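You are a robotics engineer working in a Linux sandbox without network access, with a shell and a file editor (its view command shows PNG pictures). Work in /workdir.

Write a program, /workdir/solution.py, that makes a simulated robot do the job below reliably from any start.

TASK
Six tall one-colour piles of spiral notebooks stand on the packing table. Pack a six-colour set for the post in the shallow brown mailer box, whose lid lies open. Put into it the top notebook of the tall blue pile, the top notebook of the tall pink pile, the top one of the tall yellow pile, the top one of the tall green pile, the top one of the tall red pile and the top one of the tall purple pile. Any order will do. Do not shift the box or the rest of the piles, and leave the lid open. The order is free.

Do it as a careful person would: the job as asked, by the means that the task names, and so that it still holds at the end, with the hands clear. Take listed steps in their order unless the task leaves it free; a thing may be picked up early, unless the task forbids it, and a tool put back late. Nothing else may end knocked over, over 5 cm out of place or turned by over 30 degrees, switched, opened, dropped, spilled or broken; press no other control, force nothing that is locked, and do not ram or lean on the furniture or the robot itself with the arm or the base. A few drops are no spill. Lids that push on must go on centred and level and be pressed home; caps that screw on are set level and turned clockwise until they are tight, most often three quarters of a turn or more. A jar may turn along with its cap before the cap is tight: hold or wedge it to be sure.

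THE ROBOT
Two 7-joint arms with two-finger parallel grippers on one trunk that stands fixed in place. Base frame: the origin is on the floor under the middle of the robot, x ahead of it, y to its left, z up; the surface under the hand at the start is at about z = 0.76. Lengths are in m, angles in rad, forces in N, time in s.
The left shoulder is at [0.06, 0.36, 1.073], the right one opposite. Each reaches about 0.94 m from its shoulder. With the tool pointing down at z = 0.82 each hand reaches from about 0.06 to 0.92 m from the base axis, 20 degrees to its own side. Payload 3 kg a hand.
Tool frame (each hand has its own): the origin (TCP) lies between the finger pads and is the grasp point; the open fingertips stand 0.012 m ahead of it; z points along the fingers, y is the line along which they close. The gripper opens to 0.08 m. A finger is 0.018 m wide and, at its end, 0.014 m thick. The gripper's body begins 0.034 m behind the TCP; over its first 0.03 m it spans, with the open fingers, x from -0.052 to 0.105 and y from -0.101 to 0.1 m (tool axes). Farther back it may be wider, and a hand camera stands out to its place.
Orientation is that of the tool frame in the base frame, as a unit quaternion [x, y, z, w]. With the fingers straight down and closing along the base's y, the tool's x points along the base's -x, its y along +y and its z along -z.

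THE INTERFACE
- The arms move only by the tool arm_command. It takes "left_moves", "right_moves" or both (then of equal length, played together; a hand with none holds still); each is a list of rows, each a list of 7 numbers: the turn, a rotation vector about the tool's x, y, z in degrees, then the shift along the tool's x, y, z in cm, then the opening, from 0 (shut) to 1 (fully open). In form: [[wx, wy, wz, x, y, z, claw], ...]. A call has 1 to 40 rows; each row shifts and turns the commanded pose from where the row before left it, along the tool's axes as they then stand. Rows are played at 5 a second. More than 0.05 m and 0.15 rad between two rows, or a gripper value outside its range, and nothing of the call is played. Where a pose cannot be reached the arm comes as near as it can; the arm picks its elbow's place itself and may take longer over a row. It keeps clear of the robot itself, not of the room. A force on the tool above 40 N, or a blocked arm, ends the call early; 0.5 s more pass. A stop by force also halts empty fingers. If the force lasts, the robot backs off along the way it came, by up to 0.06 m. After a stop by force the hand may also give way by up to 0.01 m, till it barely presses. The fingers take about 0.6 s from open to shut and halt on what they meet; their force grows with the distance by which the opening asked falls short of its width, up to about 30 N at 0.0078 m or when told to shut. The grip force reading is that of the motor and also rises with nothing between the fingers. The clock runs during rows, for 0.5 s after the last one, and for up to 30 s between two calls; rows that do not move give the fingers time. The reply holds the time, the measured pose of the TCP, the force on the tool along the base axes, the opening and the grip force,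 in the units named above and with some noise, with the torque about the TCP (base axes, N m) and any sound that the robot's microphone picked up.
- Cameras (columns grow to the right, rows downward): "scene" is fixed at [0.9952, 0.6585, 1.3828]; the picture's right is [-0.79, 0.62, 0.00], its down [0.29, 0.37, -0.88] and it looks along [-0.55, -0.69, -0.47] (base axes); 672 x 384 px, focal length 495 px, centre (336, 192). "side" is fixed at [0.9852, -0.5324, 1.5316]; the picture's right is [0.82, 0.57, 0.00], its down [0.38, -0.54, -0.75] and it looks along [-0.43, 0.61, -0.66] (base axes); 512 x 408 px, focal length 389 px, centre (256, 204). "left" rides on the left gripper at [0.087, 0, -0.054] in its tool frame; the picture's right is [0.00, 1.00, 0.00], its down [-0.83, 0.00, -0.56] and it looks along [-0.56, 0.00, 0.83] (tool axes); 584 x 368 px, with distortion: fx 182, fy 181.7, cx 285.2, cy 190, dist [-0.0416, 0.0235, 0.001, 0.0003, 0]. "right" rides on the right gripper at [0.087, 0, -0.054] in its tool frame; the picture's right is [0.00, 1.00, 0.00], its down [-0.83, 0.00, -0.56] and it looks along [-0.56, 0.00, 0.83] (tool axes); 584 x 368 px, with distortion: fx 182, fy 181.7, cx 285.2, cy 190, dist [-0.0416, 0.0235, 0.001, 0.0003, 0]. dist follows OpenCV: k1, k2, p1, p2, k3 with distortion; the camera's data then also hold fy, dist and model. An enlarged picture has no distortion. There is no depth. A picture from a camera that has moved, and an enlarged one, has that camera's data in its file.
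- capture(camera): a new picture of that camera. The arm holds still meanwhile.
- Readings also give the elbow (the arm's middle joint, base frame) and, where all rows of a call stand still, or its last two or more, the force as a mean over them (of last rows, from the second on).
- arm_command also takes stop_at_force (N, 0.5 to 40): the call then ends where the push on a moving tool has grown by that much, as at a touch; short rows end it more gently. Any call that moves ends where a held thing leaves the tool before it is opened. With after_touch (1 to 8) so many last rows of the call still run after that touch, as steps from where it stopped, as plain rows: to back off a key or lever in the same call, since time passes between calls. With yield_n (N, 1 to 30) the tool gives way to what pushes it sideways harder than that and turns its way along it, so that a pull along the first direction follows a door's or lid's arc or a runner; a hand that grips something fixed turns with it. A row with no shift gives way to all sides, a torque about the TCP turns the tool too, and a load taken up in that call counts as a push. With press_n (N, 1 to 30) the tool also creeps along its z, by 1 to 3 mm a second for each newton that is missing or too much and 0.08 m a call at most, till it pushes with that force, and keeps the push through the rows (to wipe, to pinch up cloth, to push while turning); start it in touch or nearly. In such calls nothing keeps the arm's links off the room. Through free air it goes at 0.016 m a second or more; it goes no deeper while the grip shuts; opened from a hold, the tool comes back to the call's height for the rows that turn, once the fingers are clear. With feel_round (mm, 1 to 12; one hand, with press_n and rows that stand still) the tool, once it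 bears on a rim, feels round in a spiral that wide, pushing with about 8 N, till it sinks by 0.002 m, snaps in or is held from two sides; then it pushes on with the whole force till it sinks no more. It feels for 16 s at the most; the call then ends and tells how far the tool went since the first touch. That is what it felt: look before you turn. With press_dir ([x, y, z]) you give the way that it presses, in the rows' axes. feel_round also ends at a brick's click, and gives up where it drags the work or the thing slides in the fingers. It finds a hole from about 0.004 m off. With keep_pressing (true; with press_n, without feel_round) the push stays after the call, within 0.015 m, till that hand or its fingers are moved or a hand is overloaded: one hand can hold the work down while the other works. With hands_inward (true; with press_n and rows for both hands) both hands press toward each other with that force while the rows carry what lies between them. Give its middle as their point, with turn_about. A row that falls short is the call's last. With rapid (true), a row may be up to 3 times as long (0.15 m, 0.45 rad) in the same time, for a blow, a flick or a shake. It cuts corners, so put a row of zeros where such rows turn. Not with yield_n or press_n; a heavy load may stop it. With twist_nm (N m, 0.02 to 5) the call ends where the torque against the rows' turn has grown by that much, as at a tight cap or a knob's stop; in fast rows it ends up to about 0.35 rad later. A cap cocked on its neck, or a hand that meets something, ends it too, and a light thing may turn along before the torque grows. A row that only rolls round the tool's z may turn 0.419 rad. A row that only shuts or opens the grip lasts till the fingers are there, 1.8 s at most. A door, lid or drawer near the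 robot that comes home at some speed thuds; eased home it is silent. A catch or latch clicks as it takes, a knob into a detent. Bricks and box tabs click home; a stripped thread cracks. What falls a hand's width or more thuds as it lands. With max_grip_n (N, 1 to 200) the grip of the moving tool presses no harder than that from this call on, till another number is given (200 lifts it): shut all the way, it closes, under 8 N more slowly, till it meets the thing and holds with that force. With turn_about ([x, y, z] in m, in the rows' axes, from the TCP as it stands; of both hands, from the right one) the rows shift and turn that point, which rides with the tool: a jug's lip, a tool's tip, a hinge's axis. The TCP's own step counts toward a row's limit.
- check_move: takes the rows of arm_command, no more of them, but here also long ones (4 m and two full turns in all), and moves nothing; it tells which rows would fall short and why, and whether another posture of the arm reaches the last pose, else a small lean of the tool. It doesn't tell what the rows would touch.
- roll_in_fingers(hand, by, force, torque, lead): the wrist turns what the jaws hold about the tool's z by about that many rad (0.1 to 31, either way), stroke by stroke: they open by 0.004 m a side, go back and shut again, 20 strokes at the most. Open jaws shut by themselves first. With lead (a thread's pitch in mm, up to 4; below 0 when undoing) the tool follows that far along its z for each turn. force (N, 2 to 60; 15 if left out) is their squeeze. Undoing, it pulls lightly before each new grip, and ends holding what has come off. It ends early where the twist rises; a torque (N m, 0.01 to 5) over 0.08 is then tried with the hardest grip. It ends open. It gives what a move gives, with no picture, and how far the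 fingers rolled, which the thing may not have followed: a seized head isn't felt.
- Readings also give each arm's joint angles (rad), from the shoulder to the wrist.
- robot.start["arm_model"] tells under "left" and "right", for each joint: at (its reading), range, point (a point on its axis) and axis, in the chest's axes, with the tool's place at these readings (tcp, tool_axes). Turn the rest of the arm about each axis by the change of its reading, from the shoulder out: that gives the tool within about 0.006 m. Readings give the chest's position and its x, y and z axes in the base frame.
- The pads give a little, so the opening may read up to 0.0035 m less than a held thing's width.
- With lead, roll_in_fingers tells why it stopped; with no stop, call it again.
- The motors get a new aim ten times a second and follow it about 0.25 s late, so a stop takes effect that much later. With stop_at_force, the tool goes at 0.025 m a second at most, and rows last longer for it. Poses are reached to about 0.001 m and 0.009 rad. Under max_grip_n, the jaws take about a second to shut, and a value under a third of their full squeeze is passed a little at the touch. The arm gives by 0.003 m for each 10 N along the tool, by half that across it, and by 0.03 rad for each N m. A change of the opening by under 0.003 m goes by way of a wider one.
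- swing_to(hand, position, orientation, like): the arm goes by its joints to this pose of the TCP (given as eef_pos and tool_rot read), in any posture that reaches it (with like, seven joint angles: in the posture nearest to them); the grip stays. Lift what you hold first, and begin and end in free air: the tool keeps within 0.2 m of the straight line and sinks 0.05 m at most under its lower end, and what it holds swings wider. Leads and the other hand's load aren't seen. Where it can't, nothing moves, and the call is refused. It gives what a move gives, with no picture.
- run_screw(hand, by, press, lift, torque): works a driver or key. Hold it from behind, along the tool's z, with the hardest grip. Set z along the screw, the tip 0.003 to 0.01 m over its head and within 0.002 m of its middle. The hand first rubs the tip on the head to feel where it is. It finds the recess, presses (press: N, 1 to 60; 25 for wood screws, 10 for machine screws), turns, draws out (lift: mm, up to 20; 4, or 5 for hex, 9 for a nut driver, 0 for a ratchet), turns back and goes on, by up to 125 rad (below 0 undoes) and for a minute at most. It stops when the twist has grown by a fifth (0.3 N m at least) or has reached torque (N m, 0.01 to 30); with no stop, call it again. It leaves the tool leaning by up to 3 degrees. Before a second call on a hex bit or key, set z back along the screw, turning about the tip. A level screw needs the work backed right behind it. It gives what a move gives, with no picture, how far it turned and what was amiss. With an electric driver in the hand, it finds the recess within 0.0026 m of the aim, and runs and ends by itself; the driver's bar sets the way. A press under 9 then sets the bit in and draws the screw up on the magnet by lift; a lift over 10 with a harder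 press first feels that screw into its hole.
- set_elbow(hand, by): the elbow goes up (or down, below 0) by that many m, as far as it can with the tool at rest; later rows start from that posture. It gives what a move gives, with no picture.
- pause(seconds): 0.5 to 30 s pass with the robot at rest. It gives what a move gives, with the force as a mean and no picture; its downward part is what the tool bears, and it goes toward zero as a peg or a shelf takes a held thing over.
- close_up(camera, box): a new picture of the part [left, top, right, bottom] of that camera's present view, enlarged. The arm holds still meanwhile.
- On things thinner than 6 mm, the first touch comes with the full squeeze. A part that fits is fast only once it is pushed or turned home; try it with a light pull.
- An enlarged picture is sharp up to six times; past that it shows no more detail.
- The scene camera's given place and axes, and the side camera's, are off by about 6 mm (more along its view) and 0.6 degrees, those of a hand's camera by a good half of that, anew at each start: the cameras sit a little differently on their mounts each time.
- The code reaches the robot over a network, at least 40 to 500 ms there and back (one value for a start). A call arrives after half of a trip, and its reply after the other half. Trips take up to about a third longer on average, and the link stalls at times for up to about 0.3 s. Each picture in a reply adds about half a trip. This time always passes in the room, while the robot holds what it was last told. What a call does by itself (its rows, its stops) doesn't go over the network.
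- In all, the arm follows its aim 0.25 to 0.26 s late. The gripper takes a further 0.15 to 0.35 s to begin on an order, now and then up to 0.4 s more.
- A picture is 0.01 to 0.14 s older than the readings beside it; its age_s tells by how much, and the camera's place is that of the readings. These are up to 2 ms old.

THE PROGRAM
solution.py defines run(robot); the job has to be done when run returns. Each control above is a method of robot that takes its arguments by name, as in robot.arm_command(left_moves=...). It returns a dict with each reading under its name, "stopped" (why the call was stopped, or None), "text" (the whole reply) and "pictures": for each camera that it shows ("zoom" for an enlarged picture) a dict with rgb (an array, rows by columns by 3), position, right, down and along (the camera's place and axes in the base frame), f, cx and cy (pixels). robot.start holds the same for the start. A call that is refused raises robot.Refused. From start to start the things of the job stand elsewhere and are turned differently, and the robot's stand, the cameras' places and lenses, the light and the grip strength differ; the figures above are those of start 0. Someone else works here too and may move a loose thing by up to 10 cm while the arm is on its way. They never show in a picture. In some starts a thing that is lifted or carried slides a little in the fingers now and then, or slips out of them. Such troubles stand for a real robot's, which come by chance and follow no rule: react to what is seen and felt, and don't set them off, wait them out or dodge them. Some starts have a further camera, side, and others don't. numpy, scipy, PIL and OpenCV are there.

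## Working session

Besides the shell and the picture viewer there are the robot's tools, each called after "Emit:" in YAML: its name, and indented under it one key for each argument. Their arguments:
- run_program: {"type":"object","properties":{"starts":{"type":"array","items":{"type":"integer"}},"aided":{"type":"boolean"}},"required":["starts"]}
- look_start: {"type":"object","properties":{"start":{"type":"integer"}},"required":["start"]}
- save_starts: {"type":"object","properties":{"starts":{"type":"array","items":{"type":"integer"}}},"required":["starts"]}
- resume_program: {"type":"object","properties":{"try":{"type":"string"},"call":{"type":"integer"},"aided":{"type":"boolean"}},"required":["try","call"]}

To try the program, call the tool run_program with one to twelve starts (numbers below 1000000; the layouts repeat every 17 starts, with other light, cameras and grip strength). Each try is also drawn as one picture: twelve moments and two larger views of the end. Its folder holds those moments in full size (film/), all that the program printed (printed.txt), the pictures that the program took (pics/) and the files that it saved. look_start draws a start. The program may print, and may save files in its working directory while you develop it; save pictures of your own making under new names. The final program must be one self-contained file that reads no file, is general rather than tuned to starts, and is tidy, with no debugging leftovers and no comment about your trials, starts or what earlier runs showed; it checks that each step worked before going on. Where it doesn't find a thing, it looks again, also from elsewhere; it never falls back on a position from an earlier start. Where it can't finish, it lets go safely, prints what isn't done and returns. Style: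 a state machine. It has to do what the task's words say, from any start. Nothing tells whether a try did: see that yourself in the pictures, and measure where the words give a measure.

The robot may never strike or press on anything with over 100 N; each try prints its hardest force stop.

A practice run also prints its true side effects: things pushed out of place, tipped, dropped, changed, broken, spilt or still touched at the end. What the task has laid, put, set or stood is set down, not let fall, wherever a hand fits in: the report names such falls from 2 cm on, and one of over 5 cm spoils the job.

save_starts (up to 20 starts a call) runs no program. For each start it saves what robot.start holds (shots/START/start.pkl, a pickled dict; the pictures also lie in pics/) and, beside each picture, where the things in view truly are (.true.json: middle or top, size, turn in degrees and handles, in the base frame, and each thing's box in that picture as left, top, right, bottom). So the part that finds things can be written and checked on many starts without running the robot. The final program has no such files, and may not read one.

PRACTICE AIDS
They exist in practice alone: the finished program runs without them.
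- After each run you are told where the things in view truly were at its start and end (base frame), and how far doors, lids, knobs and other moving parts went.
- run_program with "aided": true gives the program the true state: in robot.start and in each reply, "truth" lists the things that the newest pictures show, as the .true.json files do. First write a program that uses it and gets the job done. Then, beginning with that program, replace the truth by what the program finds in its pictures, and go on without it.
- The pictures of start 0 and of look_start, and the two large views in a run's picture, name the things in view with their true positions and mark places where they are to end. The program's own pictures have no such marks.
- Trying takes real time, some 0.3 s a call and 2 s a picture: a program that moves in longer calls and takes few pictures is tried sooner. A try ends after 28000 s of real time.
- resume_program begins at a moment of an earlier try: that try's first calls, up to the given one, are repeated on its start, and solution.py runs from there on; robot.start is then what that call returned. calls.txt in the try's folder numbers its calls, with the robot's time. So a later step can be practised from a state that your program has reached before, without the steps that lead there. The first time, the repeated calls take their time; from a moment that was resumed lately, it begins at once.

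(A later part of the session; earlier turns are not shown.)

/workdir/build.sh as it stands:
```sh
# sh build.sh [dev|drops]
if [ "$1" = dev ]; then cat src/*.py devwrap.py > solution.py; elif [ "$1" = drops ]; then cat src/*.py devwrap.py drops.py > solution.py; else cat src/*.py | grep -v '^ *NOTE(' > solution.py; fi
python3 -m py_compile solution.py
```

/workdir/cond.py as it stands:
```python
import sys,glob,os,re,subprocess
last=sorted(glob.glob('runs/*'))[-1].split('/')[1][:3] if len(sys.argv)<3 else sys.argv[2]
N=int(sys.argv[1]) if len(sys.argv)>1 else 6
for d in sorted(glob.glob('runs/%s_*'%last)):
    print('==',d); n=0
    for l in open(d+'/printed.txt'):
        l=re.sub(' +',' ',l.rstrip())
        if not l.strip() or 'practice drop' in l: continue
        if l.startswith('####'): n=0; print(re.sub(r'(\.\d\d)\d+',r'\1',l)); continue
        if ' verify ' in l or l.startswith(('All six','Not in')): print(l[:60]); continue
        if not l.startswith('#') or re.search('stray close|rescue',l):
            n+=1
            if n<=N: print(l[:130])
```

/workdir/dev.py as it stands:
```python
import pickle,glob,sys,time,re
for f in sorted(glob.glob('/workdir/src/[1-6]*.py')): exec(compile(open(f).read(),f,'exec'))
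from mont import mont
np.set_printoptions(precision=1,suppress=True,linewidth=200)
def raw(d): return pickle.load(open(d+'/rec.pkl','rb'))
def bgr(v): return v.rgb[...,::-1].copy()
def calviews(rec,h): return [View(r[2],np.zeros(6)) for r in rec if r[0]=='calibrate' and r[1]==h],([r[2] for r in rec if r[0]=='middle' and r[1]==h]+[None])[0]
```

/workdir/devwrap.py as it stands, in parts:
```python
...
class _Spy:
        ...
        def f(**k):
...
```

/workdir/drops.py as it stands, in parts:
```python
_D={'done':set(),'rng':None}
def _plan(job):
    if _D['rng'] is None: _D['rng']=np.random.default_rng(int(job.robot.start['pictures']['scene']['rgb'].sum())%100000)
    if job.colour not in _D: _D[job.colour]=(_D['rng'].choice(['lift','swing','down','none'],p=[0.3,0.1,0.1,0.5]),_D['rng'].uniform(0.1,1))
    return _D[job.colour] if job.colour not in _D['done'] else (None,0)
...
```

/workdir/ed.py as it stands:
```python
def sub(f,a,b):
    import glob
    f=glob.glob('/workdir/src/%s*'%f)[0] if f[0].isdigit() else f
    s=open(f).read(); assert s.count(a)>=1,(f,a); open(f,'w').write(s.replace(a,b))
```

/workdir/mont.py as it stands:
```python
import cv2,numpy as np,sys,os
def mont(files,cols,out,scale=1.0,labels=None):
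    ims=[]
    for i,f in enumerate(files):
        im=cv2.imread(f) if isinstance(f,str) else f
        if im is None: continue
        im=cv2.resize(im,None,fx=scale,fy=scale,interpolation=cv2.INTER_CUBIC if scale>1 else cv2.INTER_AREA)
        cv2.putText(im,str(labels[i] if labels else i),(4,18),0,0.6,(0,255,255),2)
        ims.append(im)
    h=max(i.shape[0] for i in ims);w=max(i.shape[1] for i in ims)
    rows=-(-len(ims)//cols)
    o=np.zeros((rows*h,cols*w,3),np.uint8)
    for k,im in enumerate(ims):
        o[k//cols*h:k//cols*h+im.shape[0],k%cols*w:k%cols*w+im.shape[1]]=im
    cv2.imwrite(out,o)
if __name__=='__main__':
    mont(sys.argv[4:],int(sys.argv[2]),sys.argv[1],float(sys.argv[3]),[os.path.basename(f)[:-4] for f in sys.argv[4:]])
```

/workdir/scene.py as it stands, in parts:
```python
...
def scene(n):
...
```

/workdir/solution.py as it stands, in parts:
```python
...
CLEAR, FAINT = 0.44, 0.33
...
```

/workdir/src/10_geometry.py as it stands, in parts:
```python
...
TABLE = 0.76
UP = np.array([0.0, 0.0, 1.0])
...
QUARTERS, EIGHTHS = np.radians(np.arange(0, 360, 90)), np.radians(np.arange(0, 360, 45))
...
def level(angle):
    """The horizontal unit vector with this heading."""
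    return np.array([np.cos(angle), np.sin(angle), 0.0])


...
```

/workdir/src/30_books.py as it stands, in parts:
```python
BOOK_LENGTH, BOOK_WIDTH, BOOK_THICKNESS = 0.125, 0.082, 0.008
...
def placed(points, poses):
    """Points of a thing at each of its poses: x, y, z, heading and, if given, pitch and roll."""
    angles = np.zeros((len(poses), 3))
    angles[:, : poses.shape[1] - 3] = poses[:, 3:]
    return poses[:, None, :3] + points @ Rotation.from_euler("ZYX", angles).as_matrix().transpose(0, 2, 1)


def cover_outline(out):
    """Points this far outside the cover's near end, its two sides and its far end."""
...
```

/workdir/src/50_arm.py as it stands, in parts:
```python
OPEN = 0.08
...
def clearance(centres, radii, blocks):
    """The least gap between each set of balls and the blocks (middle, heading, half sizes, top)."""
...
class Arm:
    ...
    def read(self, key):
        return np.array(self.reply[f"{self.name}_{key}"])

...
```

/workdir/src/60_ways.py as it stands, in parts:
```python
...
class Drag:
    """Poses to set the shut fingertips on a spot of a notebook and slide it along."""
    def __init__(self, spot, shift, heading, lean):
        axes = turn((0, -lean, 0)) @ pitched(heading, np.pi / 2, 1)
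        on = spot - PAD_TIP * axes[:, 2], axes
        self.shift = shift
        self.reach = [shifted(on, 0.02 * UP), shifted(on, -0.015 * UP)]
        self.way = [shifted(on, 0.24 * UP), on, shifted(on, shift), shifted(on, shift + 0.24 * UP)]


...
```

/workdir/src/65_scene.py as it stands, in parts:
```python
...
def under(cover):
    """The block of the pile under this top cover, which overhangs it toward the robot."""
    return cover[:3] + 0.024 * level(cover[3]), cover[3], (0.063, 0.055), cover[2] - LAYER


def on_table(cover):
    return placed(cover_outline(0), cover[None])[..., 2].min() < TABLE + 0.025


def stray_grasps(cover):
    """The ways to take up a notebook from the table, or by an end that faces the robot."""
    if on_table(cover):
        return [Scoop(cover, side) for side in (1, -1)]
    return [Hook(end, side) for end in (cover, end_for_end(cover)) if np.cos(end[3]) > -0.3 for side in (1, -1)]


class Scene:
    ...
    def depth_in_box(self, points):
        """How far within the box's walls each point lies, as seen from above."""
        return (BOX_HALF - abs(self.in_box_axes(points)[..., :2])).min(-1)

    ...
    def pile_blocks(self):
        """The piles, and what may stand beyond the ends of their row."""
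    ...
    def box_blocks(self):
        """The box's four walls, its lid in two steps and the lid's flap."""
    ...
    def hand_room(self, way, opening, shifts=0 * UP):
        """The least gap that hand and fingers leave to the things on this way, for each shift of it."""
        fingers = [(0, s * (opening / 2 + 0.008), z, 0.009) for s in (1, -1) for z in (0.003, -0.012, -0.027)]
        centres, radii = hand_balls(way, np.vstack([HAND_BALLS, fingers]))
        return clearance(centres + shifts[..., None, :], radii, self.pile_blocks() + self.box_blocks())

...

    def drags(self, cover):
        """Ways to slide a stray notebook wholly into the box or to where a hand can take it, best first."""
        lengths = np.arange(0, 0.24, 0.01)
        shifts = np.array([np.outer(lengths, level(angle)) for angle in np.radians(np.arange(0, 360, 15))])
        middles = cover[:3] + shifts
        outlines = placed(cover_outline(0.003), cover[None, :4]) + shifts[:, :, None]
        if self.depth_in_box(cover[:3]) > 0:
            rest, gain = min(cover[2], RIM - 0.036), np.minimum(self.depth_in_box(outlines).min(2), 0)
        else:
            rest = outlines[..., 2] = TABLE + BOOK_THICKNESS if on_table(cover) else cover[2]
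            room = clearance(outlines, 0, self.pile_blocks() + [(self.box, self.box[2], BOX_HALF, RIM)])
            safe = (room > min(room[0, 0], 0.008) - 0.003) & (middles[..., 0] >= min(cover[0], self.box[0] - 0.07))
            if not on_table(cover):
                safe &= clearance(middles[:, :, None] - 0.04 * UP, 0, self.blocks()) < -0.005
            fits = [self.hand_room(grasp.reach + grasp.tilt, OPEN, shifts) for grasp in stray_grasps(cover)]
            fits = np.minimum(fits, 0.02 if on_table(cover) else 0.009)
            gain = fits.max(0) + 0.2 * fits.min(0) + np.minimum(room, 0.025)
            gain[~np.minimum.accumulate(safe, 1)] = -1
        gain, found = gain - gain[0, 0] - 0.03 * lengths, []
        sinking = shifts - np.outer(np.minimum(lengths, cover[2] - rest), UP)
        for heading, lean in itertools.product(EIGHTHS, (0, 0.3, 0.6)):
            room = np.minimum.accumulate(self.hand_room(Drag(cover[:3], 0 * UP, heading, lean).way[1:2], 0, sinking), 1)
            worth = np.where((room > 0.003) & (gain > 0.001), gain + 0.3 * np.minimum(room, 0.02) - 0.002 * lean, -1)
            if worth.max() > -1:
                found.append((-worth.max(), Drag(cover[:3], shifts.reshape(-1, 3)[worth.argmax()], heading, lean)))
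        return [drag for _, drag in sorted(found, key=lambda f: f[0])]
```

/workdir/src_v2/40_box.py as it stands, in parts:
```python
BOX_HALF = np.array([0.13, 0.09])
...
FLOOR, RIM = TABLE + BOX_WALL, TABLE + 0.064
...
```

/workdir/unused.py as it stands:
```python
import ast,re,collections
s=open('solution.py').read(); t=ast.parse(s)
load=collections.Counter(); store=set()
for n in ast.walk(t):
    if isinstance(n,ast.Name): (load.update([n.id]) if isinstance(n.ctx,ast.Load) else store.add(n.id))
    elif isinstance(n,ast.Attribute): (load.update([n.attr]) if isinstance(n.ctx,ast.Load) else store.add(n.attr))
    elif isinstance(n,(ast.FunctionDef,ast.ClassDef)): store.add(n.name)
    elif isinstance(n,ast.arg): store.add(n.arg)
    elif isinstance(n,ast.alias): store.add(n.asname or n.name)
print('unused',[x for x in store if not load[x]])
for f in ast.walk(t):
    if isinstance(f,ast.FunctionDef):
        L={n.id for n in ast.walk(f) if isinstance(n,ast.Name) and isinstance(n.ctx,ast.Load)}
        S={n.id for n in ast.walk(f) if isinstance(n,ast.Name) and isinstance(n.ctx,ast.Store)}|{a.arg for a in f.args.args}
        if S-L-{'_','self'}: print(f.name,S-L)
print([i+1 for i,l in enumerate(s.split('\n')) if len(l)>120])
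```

```bash
cd /workdir && python3 cond.py 6 | cut -c1-140; grep -n -B5 -A3 -E 'row [0-9]+' runs/037_start3/printed.txt | cut -c1-260 | head -30; sed -n '/drop purple/,/stray close/p' runs/037_start3/printed.txt | cut -c1-170
```

```text
== runs/037_start3
#### beliefs shifted red
#### drop purple lift 0.26 [0.81, 0.41, 1.04]
# 169 stray close [868. 404. 944.] ang [ 0.7 0.7 -1. ] score 0.77 true ([0.868, 0.4, 0.94], 90.0, 2)
# 169 rescue grasps 0
# 169 rescue drag [-0.147, -0.085, 0.0]
# 231 stray close [591. 320. 770.] ang [-17.8 0.3 -0.4] score 0.71 true ([0.59, 0.314, 0.765], 72.0, 179)
# 231 rescue grasps 1
scoop: the notebook's edge did not rise
# 382 verify purple 1.0 0.7390000224113464
#### drop red lift 0.20 [0.77, 0.24, 1.02]
# 462 verify red 1.0 0.9380000233650208
# 525 verify green 1.0 0.9580000042915344
#### drop blue swing 0.51 [0.61, -0.09, 1.15]
# 593 stray close [ 659. -185. 769.] ang [-56.2 0.2 1.4] score 0.74 true ([0.662, -0.182, 0.765], -146.0, 1)
# 593 rescue grasps 0
# 593 rescue drag [-0.042, -0.042, 0.0]
# 648 stray close [ 618. -226. 769.] ang [-56.3 -0.1 3.5] score 0.70 true ([0.623, -0.222, 0.765], -146.0, 1)
# 648 rescue grasps 2
# 740 verify blue 1.0 0.7929999828338623
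# 805 verify pink 1.0 0.9120000004768372
# 872 verify yellow 1.0 0.9259999990463257
All six notebooks are in the box.
== runs/037_start5
#### beliefs shifted red
refind_box: the box was not where it had been
# 193 verify purple 1.0 0.8759999871253967
#### drop red lift 0.79 [0.67, 0.18, 1.09]
# 258 stray close [796. 169. 918.] ang [-4.5 0.5 0.9] score 0.70 true ([0.795, 0.167, 0.913], 86.0, 2)
examine: the notebook was not found
# 284 stray close [794. 169. 916.] ang [-3.6 -3.6 0.2] score 0.63 true ([0.795, 0.167, 0.913], 86.0, 2)
examine: the notebook was not found
# 315 stray close [796. 169. 917.] ang [-4.5 0.5 1.1] score 0.68 true ([0.795, 0.167, 0.913], 86.0, 2)
examine: the notebook was not found
# 522 verify green 1.0 0.9020000100135803
# 586 verify blue 1.0 0.9649999737739563
# 644 verify pink 1.0 0.9539999961853027
#### drop yellow lift 0.65 [0.67, -0.06, 1.05]
# 698 stray close [ 673. -184. 776.] ang [-13.9 -0.5 -3.4] score 0.52 true ([0.67, -0.18, 0.765], -104.0, 179)
# 698 rescue grasps 0
# 698 rescue drag [-0.092, -0.092, 0.0]
# 755 stray close [ 580. -269. 770.] ang [-7.2 0.7 0.7] score 0.65 true ([0.581, -0.267, 0.765], -97.0, 179)
# 755 rescue grasps 2
# 836 verify yellow 1.0 0.4169999957084656
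verify: the notebook does not lie in its place
Not in the box: red
#### drop purple lift 0.26675828049690525 [0.81, 0.41, 1.04]
pinch: practice drop
# 157 box survey [505.5 -37.2  40.4] err [-1.5  1.8  0.4] score 0.55
# 157 stray purple TypeError("'NoneType' object is not subscriptable")
# 169 stray close [868. 404. 944.] ang [ 0.7  0.7 -1. ] score 0.77 true ([0.868, 0.4, 0.94], 90.0, 2)
```

```bash
cd /workdir && python3 - <<'E'
s=open('src/65_scene.py').read()
a=s.index('    def drags(self, cover):')
s=s[:a]+'''    def handiness(self, cover, shifts):
        """How well a stray notebook would lie after each shift; the shifts of a row grow along one line."""
        middles = cover[:3] + shifts
        outlines = placed(cover_outline(0.003), cover[None, :4]) + shifts[:, :, None]
        if self.depth_in_box(cover[:3]) > 0:
            return np.minimum(self.depth_in_box(outlines).min(2), 0)
        if on_table(cover):
            outlines[..., 2] = TABLE + BOOK_THICKNESS
        room = clearance(outlines, 0, self.pile_blocks() + [(self.box, self.box[2], BOX_HALF, RIM)])
        safe = (room > min(room[0, 0], 0.008) - 0.003) & (middles[..., 0] >= min(cover[0], self.box[0] - 0.07))
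        fits = np.array([self.hand_room(grasp.reach + grasp.tilt, OPEN, shifts) for grasp in stray_grasps(cover)])
        if on_table(cover):
            worth = np.minimum(fits.max(0), 0.02) + 0.2 * np.minimum(fits.min(0), 0.02) + np.minimum(room, 0.025)
        else:
            worth = np.minimum(fits.max(0), 0.007)
            bearers = [under(top) for top in self.piles.values()] + self.box_blocks()
            safe &= clearance(middles[:, :, None] - 0.04 * UP, 0, bearers) < -0.005
        return np.where(np.minimum.accumulate(safe, 1), worth, -1)

    def drags(self, cover):
        """Ways to slide a stray notebook wholly into the box or to where a hand can take it, best first."""
        lengths = np.arange(0, 0.24, 0.01)
        shifts = np.array([np.outer(lengths, level(angle)) for angle in np.radians(np.arange(0, 360, 15))])
        gain = self.handiness(cover, shifts)
        gain = gain - gain[0, 0] - 0.03 * lengths
        if self.depth_in_box(cover[:3]) > 0:
            rest = min(cover[2], RIM - 0.036)
        else:
            rest = TABLE + BOOK_THICKNESS if on_table(cover) else cover[2]
        sinking = shifts - np.outer(np.minimum(lengths, cover[2] - rest), UP)
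        found = []
        for heading, lean in itertools.product(EIGHTHS, (0, 0.3, 0.6)):
            room = self.hand_room([Drag(cover[:3], 0 * UP, heading, lean).on], 0, sinking)
            room = np.minimum.accumulate(room, 1)
            worth = np.where((room > 0.003) & (gain > 0.001), gain + 0.3 * np.minimum(room, 0.02) - 0.002 * lean, -1)
            if worth.max() > -1:
                found.append((-worth.max(), Drag(cover[:3], shifts.reshape(-1, 3)[worth.argmax()], heading, lean)))
        return [drag for _, drag in sorted(found, key=lambda f: f[0])]
'''
open('src/65_scene.py','w').write(s)
from ed import sub
sub('60','''        self.shift = shift
''','''        self.on, self.shift = on, shift
''')
E
cat > t14.py <<'E'
exec(open('scene.py').read())
job=scene(3); S=job.scene; rng=np.random.default_rng(0)
for c in ('purple','red','green','blue','pink','yellow'):
    S.begun.add(c); s=c
    for k in range(5):
        d=np.array([rng.uniform(0,0.04),rng.uniform(-0.01,0.01),0,rng.uniform(-0.15,0.15)])
        cover=np.pad(S.piles[c]+d,(0,2)); n=sum(S.hand_room(g.reach+g.tilt,OPEN)>0.004 for g in stray_grasps(cover))
        D=[] if n else S.drags(cover); s+=' | %d,%d n%d %s'%(*1000*d[:2],n,D and (D[0].shift[:2]*1000).round())
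    print(s)
E
python3 t14.py
```

```text
purple | 25,-4 n0 [-30.   0.] | 0,6 n2 [] | 24,4 n0 [-26.  15.] | 37,6 n0 [-39. -10.] | 34,-9 n0 [-35.  20.]
red | 7,7 n0 [-7.  7.] | 11,-1 n0 [-14.  14.] | 4,3 n0 [-5.  9.] | 24,-2 n0 [-26.  15.] | 39,3 n0 [-39.  10.]
green | 27,-2 n0 [-29.   8.] | 28,0 n0 [-29.   8.] | 19,7 n0 [-19.   5.] | 14,1 n0 [-19.   5.] | 23,-3 n0 [-29.   8.]
blue | 35,-5 n0 [-39.  10.] | 3,6 n2 [] | 9,7 n0 [-10.   3.] | 13,-6 n0 [-14.  14.] | 31,-5 n0 [-39.  10.]
pink | 16,-6 n0 [-17.  10.] | 23,-4 n0 [-26.  15.] | 7,8 n0 [-7.  7.] | 4,2 n0 [-5.  9.] | 17,9 n0 [-17.  10.]
yellow | 17,2 n0 [-17.  10.] | 37,0 n0 [-39.  10.] | 19,0 n0 [-19.   5.] | 16,4 n0 [-17.  10.] | 37,-7 n0 [-39.  10.]
```

```bash
cd /workdir && python3 - <<'E'
from ed import sub
sub('65','worth = np.minimum(fits.max(0), 0.007)','worth = np.minimum(fits.max(0), 0.007) + 0.01 * fits.max(0)')
sub('drops.py',"p=[0.3,0.1,0.1,0.5]),_D['rng'].uniform(0.1,1)","p=[0.7,0,0,0.3]),_D['rng'].uniform(0.1,0.45)")
E
python3 t14.py; sh build.sh drops
```

```text
purple | 25,-4 n0 [-29.  -8.] | 0,6 n2 [] | 24,4 n0 [-30.   0.] | 37,6 n0 [-39. -10.] | 34,-9 n0 [-40.   0.]
red | 7,7 n0 [-10.   0.] | 11,-1 n0 [-20.   0.] | 4,3 n0 [-10.   0.] | 24,-2 n0 [-30.   0.] | 39,3 n0 [-40.   0.]
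green | 27,-2 n0 [-30.   0.] | 28,0 n0 [-30.   0.] | 19,7 n0 [-20.   0.] | 14,1 n0 [-20.   0.] | 23,-3 n0 [-30.   0.]
blue | 35,-5 n0 [-40.   0.] | 3,6 n2 [] | 9,7 n0 [-10.   0.] | 13,-6 n0 [-20.   0.] | 31,-5 n0 [-40.   0.]
pink | 16,-6 n0 [-20.   0.] | 23,-4 n0 [-30.   0.] | 7,8 n0 [-10.   0.] | 4,2 n0 [-10.   0.] | 17,9 n0 [-20.   0.]
yellow | 17,2 n0 [-20.   0.] | 37,0 n0 [-40.   0.] | 19,0 n0 [-20.   0.] | 16,4 n0 [-20.   0.] | 37,-7 n0 [-40.   0.]
```

Emit:
run_program:
  starts: [3,12]
  aided: true

```text
start 3: the program ran to its end; ended at 1462 s after 668 calls; force stops 0; side effects: red notebook was dropped, not set down; blue notebook was dropped, not set down; spiral notebook was let fall 19 cm into its place; spiral notebook was let fall 10 cm into its place; picture: runs/038_start3/film.png
truly, at the start (base frame, m): spiral notebook middle [0.85, 0.402, 0.94], turned 90.0 degrees; mailer box middle [0.507, -0.039, 0.792], turned 40.0 degrees; spiral notebook middle [0.819, 0.272, 0.924], turned 90.0 degrees; spiral notebook middle [0.814, 0.162, 0.916], turned 90.0 degrees; spiral notebook middle [0.815, -0.175, 0.906], turned 90.0 degrees; spiral notebook middle [0.82, -0.072, 0.906], turned 90.0 degrees; spiral notebook middle [0.815, 0.042, 0.896], turned 90.0 degrees; notebook cover middle [0.819, 0.276, 0.928], turned to -0.0 degrees (shut 0.0, open 185.0); notebook cover middle [0.85, 0.407, 0.944], turned to -0.0 degrees (shut 0.0, open 185.0); notebook cover middle [0.815, -0.17, 0.91], turned to -0.0 degrees (shut 0.0, open 185.0); notebook cover middle [0.844, 0.274, 0.917], turned to -0.0 degrees (shut 0.0, open 185.0); spiral notebook middle [0.843, 0.269, 0.913], turned 86.0 degrees; notebook cover middle [0.844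, 0.281, 0.909], turned to -0.0 degrees (shut 0.0, open 185.0); notebook cover middle [0.872, 0.409, 0.935], turned to -0.0 degrees (shut 0.0, open 185.0); spiral notebook middle [0.844, 0.286, 0.905], turned -94.0 degrees; notebook cover middle [0.87, 0.402, 0.926], turned to -0.0 degrees (shut 0.0, open 185.0)
truly, at the end (base frame, m): spiral notebook middle [0.451, -0.051, 0.769], turned -139.0 degrees; mailer box middle [0.506, -0.035, 0.792], turned 41.0 degrees; spiral notebook middle [0.455, -0.09, 0.778], turned -149.0 degrees; spiral notebook middle [0.446, -0.057, 0.789], turned -141.0 degrees; spiral notebook middle [0.514, 0.043, 0.806], turned -141.0 degrees; spiral notebook middle [0.859, -0.074, 0.906], turned 91.0 degrees; spiral notebook middle [0.831, 0.038, 0.896], turned 90.0 degrees
truly, parts that move: notebook cover turns from 0 (shut) to 185 (open) degrees: -0 at the start, -0 to -0 on the way, -0 at the end; notebook cover turns from 0 (shut) to 185 (open) degrees: -0 at the start, -0 to -0 on the way, -0 at the end; notebook cover turns from 0 (shut) to 185 (open) degrees: -0 at the start, -0 to -0 on the way, -0 at the end; notebook cover turns from 0 (shut) to 185 (open) degrees: -0 at the start, -0 to -0 on the way, -0 at the end; notebook cover turns from 0 (shut) to 185 (open) degrees: -0 at the start, -0 to -0 on the way, -0 at the end; notebook cover turns from 0 (shut) to 185 (open) degrees: -0 at the start, -0 to -0 on the way, -0 at the end; notebook cover turns from 0 (shut) to 185 (open) degrees: -0 at the start, -0 to -0 on the way, -0 at the end; notebook cover turns from 0 (shut) to 185 (open) degrees: -0 at the start, -0 to -0 on the way, -0 at the end

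start 12: the program ran to its end; ended at 1438 s after 627 calls; force stops 0; side effects: blue notebook was dropped, not set down; spiral notebook was let fall 18 cm into its place; picture: runs/038_start12/film.png
truly, at the start (base frame, m): spiral notebook middle [0.85, 0.402, 0.94], turned 90.0 degrees; mailer box middle [0.495, -0.024, 0.792], turned -33.0 degrees; spiral notebook middle [0.819, 0.272, 0.924], turned 90.0 degrees; spiral notebook middle [0.814, 0.162, 0.916], turned 90.0 degrees; spiral notebook middle [0.815, -0.175, 0.906], turned 90.0 degrees; spiral notebook middle [0.82, -0.072, 0.906], turned 90.0 degrees; spiral notebook middle [0.815, 0.042, 0.896], turned 90.0 degrees; notebook cover middle [0.815, -0.17, 0.91], turned to -0.0 degrees (shut 0.0, open 185.0); notebook cover middle [0.841, -0.177, 0.9], turned to -0.0 degrees (shut 0.0, open 185.0); notebook cover middle [0.82, -0.067, 0.91], turned to -0.0 degrees (shut 0.0, open 185.0); spiral notebook middle [0.842, -0.181, 0.895], turned 100.0 degrees; notebook cover middle [0.841, -0.167, 0.891], turned to -0.0 degrees (shut 0.0, open 185.0); spiral notebook middle [0.84, -0.163, 0.887], turned -78.0 degrees; stiff spiral notebook middle [0.843, -0.178, 0.878], turned 100.0 degrees; stiff spiral notebook middle [0.841, -0.16, 0.87], turned -79.0 degrees; notebook cover middle [0.844, -0.064, 0.9], turned to -0.0 degrees (shut 0.0, open 185.0)
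truly, at the end (base frame, m): spiral notebook middle [0.556, -0.036, 0.769], turned 147.0 degrees; mailer box middle [0.494, -0.024, 0.792], turned -33.0 degrees; spiral notebook middle [0.548, -0.03, 0.779], turned 147.0 degrees; spiral notebook middle [0.555, -0.035, 0.789], turned 147.0 degrees; spiral notebook middle [0.42, -0.037, 0.804], turned -35.0 degrees; spiral notebook middle [0.821, -0.079, 0.906], turned 90.0 degrees; spiral notebook middle [0.837, 0.038, 0.896], turned 89.0 degrees
truly, parts that move: notebook cover turns from 0 (shut) to 185 (open) degrees: -0 at the start, -0 to -0 on the way, -0 at the end; notebook cover turns from 0 (shut) to 185 (open) degrees: -0 at the start, -0 to -0 on the way, -0 at the end; notebook cover turns from 0 (shut) to 185 (open) degrees: -0 at the start, -0 to -0 on the way, -0 at the end; notebook cover turns from 0 (shut) to 185 (open) degrees: -0 at the start, -0 to -0 on the way, -0 at the end; notebook cover turns from 0 (shut) to 185 (open) degrees: -0 at the start, -0 to -0 on the way, -0 at the end; notebook cover turns from 0 (shut) to 185 (open) degrees: -0 at the start, -0 to -0 on the way, -0 at the end; notebook cover turns from 0 (shut) to 185 (open) degrees: -0 at the start, -0 to -0 on the way, -0 at the end; notebook cover turns from 0 (shut) to 185 (open) degrees: -0 at the start, -0 to -0 on the way, -0 at the end
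```

```bash
cd /workdir && python3 cond.py 9 | cut -c1-125
```

```text
== runs/038_start12
#### beliefs shifted red
#### drop purple lift 0.34 [0.8, 0.41, 1.05]
# 172 stray close [838. 406. 945.] ang [-0.7 -1.2 -0.1] score 0.70 true ([0.838, 0.404, 0.94], 89.0, 1)
# 172 rescue grasps 2
refind_box: the box was not where it had been
# 252 verify purple 1.0 0.9490000009536743
#### drop red lift 0.30 [0.76, 0.28, 1.04]
# 315 stray close [794. 273. 933.] ang [-0.2 -0.9 -0.8] score 0.70 true ([0.795, 0.269, 0.924], 89.0, 1)
# 315 rescue grasps 2
# 374 verify red 1.0 0.9350000023841858
# 436 verify green 1.0 0.9409999847412109
#### drop blue lift 0.17 [0.79, -0.17, 0.99]
stand: stopped in row 7 (right hand): the held thing left the tool; the commanded pose is now the measured one
# 511 stray close [424. -37. 809.] ang [54.8 38.6 0.2] score 0.65 true ([0.42, -0.039, 0.806], -35.0, 142)
# 511 rescue drag [0.021, 0.021, 0.0]
# 572 stray close [423. -37. 810.] ang [55.3 38.8 0.6] score 0.68 true ([0.42, -0.039, 0.806], -35.0, 142)
# 572 rescue drag [0.026, 0.015, 0.0]
# 632 stray close [424. -37. 809.] ang [55.1 38.5 0.3] score 0.66 true ([0.42, -0.039, 0.806], -35.0, 142)
# 632 rescue drag [0.021, 0.021, 0.0]
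# 689 stray close [423. -37. 809.] ang [55.2 38.5 0.7] score 0.68 true ([0.42, -0.039, 0.806], -35.0, 143)
# 689 rescue drag [0.026, 0.015, 0.0]
#### drop pink lift 0.34 [0.77, -0.07, 1.02]
# 999 stray close [805. -74. 911.] ang [ 1.7 -0.1 -0.9] score 0.72 true ([0.805, -0.077, 0.906], 91.0, 1)
# 999 rescue grasps 2
stand: the notebook met something on its way into the box
stand: the notebook met something on its way into the box
stand: the notebook met something on its way into the box
stand: the notebook met something on its way into the box
stand: the notebook met something on its way into the box
stand: the notebook met something on its way into the box
stand: the notebook met something on its way into the box
Not in the box: blue, pink, yellow
== runs/038_start3
#### beliefs shifted red
#### drop purple lift 0.16 [0.82, 0.41, 1.02]
# 172 stray close [836. 403. 946.] ang [ 3.8 -0.3 0.5] score 0.71 true ([0.836, 0.399, 0.94], 94.0, 1)
# 172 rescue grasps 2
# 235 verify purple 1.0 0.9520000219345093
#### drop red lift 0.13 [0.79, 0.28, 1.01]
stand: the notebook met something on its way into the box
stand: stopped in row 7 (left hand): the held thing left the tool; the commanded pose is now the measured one
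# 332 stray close [844. 269. 918.] ang [-4.3 0.8 1.7] score 0.73 true ([0.844, 0.266, 0.913], 86.0, 2)
examine: the notebook was not found
# 360 stray close [844. 269. 916.] ang [-4.2 -0.1 0.6] score 0.63 true ([0.844, 0.266, 0.913], 86.0, 2)
examine: the notebook was not found
# 389 stray close [844. 269. 918.] ang [-4.4 0.6 1.6] score 0.74 true ([0.844, 0.266, 0.913], 86.0, 2)
examine: the notebook was not found
# 416 stray close [844. 269. 916.] ang [-4.4 0.2 0.7] score 0.68 true ([0.844, 0.266, 0.913], 86.0, 2)
# 565 verify green 1.0 0.9139999747276306
#### drop blue lift 0.25 [0.78, -0.17, 1.0]
stand: the notebook met something on its way into the box
stand: stopped in row 12 (right hand): the held thing left the tool; the commanded pose is now the measured one
# 669 stray close [505. 45. 805.] ang [-44.7 53.2 11.1] score 0.61 true ([0.508, 0.041, 0.809], -143.0, 138)
# 669 rescue drag [0.035, -0.035, 0.0]
slide: the fingertips did not land on the notebook
# 721 stray close [504. 47. 805.] ang [-42.5 55.8 14.3] score 0.61 true ([0.508, 0.041, 0.809], -142.0, 139)
# 721 rescue drag [0.035, -0.035, 0.0]
slide: the fingertips did not land on the notebook
# 775 stray close [507. 45. 803.] ang [-45.1 52.8 10.7] score 0.57 true ([0.51, 0.04, 0.808], -142.0, 140)
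#### drop pink lift 0.11 [0.79, -0.07, 0.99]
stand: the notebook met something on its way into the box
stand: the notebook met something on its way into the box
stand: the notebook met something on its way into the box
stand: the notebook met something on its way into the box
stand: the notebook met something on its way into the box
stand: the notebook met something on its way into the box
stand: the notebook met something on its way into the box
stand: the notebook met something on its way into the box
stand: the notebook met something on its way into the box
Not in the box: blue, pink, yellow, red
```

```bash
cd /workdir && sed -n '/drop blue/,/stray close/p' runs/038_start12/printed.txt | cut -c1-150 | head -9;  sed -n '/drop red/,/stray close/p' runs/038_start3/printed.txt | cut -c1-150 | head -12; cat > t14.py <<'E'
exec(open('dev.py').read())
ims=[];lab=[]
for d,idx in (('runs/038_start12',(2,3)),('runs/038_start3',(1,2,4,5))):
    R=[r for r in raw(d) if r[0]=='carry']
    if d.endswith('12'): idx=(3,4)
    for i in idx:
        r=R[i]; ims.append(r[2]['rgb'][...,::-1].copy()); lab.append(d[-2:]+' '+str(i))
        print(lab[-1],np.round(r[2]['position'],3).tolist(),[(t['name'],t['centre'],t.get('yaw'),t.get('tilt')) for t in r[3] if t['centre'][2]>0.96])
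mont(ims,3,'v/hov.png',0.7,lab)
E
python3 t14.py
```

```text
#### drop blue lift 0.17406972677007593 [0.79, -0.17, 0.99]
pinch: practice drop
# 474 lay right [-1, -1] 90.0 -1
# 480 box hover [495.3 -22.5 327.1] err [0.3 0.5 0.1] score 0.63
stand: stopped in row 7 (right hand): the held thing left the tool; the commanded pose is now the measured one
# 497 box survey [495.6 -23.6 326.8] err [ 0.6 -0.6 -0.2] score 0.54
# 497 stray blue [425. -39. 809.] ang [54.9 38.1 -0.1] score 0.74 true ([0.42, -0.039, 0.806], -35.0, 142)
# 511 stray close [424. -37. 809.] ang [54.8 38.6  0.2] score 0.65 true ([0.42, -0.039, 0.806], -35.0, 142)
#### drop red lift 0.13936876010924099 [0.79, 0.28, 1.01]
pinch: practice drop
# 273 lay left [-1, 1] 90.0 1
# 273 swing left room 0.099 turn 2.1 held
# refused swing_to it found no way there; nothing moved dev 0.300 sink 0.000 q0 [ 2.1 -0.8 -1.8  1.8 -2.   0.6 -0.2] q [ 1.2  0.5 -0.5  1.3  0.1  2.  
# refused swing_to it found no way there; nothing moved dev 0.305 sink 0.000 q0 [ 2.1 -0.8 -1.8  1.8 -2.   0.6 -0.2] q [ 1.2  0.5 -0.5  1.3  0.1  1.9 
# refused swing_to it found no way there; nothing moved dev 0.291 sink 0.000 q0 [ 2.1 -0.8 -1.8  1.8 -2.   0.6 -0.2] q [ 1.3  0.5 -0.7  1.3  0.2  2.  
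# taken dev 0.308 sink 0.000 q0 [ 2.1 -0.8 -1.8  1.8 -2.   0.6 -0.2] q [ 1.1  0.5 -0.4  1.3  0.1  1.9  1.4]
# 281 box hover [506.6 -36.8  39.6] err [-0.4  2.2 -0.4] score 0.59
stand: the notebook met something on its way into the box
# 298 lay left [-1, 1] 90.0 1
# 301 box hover [506.5 -36.8  39.7] err [-0.5  2.2 -0.3] score 0.59
12 3 [0.36, 0.004, 1.149] [('spiral notebook', [0.468, 0.004, 1.059], 146.0, 57), ('notebook cover', [0.466, 0.009, 1.061], None, None)]
12 4 [0.416, 0.087, 1.15] [('spiral notebook', [0.448, -0.011, 1.047], -34.0, 59), ('notebook cover', [0.45, -0.016, 1.049], None, None)]
t3 1 [0.408, -0.12, 1.149] [('spiral notebook', [0.433, -0.01, 1.042], -139.0, 57), ('notebook cover', [0.427, -0.011, 1.045], None, None)]
t3 2 [0.408, -0.12, 1.149] [('spiral notebook', [0.434, -0.01, 1.042], -139.0, 58), ('notebook cover', [0.428, -0.011, 1.045], None, None)]
t3 4 [0.443, -0.155, 1.149] [('spiral notebook', [0.471, -0.048, 1.04], -140.0, 63), ('notebook cover', [0.465, -0.049, 1.042], None, None)]
t3 5 [0.443, -0.158, 1.15] [('spiral notebook', [0.47, -0.048, 1.042], -140.0, 60), ('notebook cover', [0.464, -0.048, 1.044], None, None)]
```

View /workdir/v/hov.png

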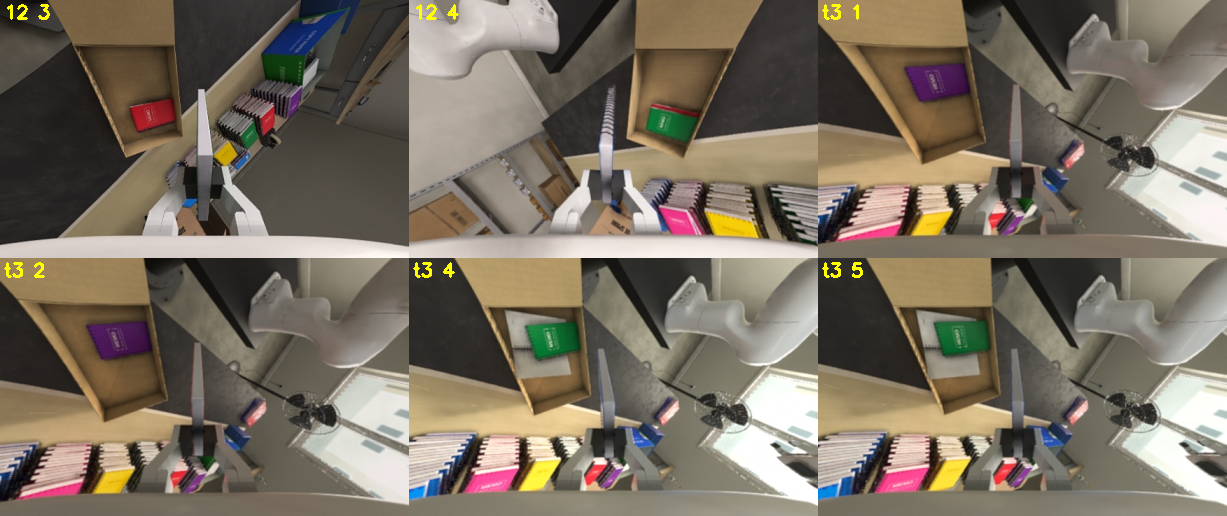

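```bash
cd /workdir && cat > slides.py <<'E'
import glob,re,numpy as np,sys
for d in sorted(glob.glob('runs/%s*'%(sys.argv[1] if len(sys.argv)>1 else ''))):
    t=open(d+'/printed.txt').read()
    if '####' in t: continue
    S=[];b0=None
    for k,b in re.findall(r'hand (shut|touch).* b +(\S+)',t):
        if k=='shut': b0=float(b)
        elif b0 is not None: S.append(b0-float(b)); b0=None
    if S: print(d[5:],np.round(S).astype(int).tolist(),end='; ')
E
python3 slides.py
```

```text
010_start8 [1, 1, 1, 0, 1, -1]; 011_start10 [0, 0, 0, 0, 0, 1]; 011_start11 [0, 0, 0, 0, 0, 0]; 011_start9 [1, 0, 3, 0, 0, 0]; 016_start12 [0, 3, 0, -1, 0, 0]; 016_start13 [0, 0, 0, 0, 0, 4]; 016_start15 [-1, 1, -1, 0, 0, 0]; 016_start16 [1, 1, 0, 0, 0, 0]; 016_start17 [0, 0, 1, 0, 0]; 016_start18 [0, 0, 0, 0, 0, -1]; 016_start19 [1, 0, 0, 1, 1, 1]; 016_start20 [0, 0, 1, 0, 1, 0]; 016_start21 [0, 1, 0, 1, 0, -1]; 016_start22 [0, 0, 1, 0, 0, 0]; 024_start14 [0, 0, 0, 0, 0, 0]; 024_start17 [0, 0, 0, 1, 0, 0]; 031_start24 [0, 4, -1, 0, 0, 0]; 031_start25 [0, 0, 0, 0, 0, 0]; 031_start26 [0, 0, 0, 0, 0, 0]; 031_start27 [1, 0, 0, 0, 0, 0]; 031_start28 [0, 0, 0, 1, 0, 0]; 031_start29 [0, 0, 0, 0, 1, 0]; 031_start30 [0, 0, 1, 1, 0, 0]; 031_start31 [0, 1, 0, 0, 0, 3]; 031_start32 [0, 0, 0, 0, 0, 0]; 031_start33 [1, 0, 1, 0, 0, -1]; 031_start34 [0, 0, 1, 0, 1, 0]; 031_start35 [0, 0, 1, 1, 0, 0]; 032_start35 [0, 0, 0, 0, 1, 0]; 034_start263354 [0, 0, 1, 0, 0]; 035_start263354 [0, 1, 0, 0, 0, 1]; 035_start33 [1, 1, 0, 0, 0, 1]; 035_start35 [0, 0, 1, 0, 0, 0]; 
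```

```bash
cd /workdir && python3 - <<'E'
from ed import sub
D={'survey':'Finds the piles and the box from above, with further views if one of them is unclear.',
'calibrate':'Measures how each hand camera really sits on its mount.',
'inspect':'Measures the top notebook from close by.',
'hook':'Slides the lower finger under the overhanging end.',
'pinch':'Raises that edge, shuts the jaws on it and lifts the notebook off.',
'carry':'Brings the notebook over the box and measures the box again.',
'stand':'Lowers the notebook till its foot touches down in the box.',
'let_down':'Opens the jaws, lowers the notebook on one finger and draws the finger out.',
'verify':'Checks that the notebook shows where it was laid.',
'examine':'Measures the stray notebook from close by.',
'slide':'Presses the fingertips lightly on the stray notebook and drags it.',
'scoop':'Gets a finger under a notebook that lies on the table.',
'unhook':'Lets the raised edge down and draws the finger out.'}
for k,v in D.items(): sub('70','    def %s(self):\n'%k,'    def %s(self):\n        """%s"""\n'%(k,v))
sub('70','PATIENCE = 9\n','PATIENCE, LAST_STRAW = 9, 15  # setbacks in a row before it gives up a notebook, and the whole job\n')
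sub('70','PATIENCE + 6','LAST_STRAW')
sub('65','CLEAR, FAINT = 0.44, 0.33','CLEAR, FAINT = 0.44, 0.33  # scores of a thing that shows clearly, and just enough')
print([ (n,n%17) for n in [17*k+r for r,k in zip(range(17),[301,4502,7711,12345,15002,19876,22222,25011,30303,33445,37001,40404,44321,47002,50505,53210,56789])]])
E
sh build.sh && python3 unused.py; grep -c NOTE solution.py; wc -l solution.py
```

```text
[(5117, 0), (76535, 1), (131089, 2), (209868, 3), (255038, 4), (337897, 5), (377780, 6), (425194, 7), (515159, 8), (568574, 9), (629027, 10), (686879, 11), (753469, 12), (799047, 13), (858599, 14), (904585, 15), (965429, 16)]
unused ['_', '__init__']
[]
0
1348 solution.py
```

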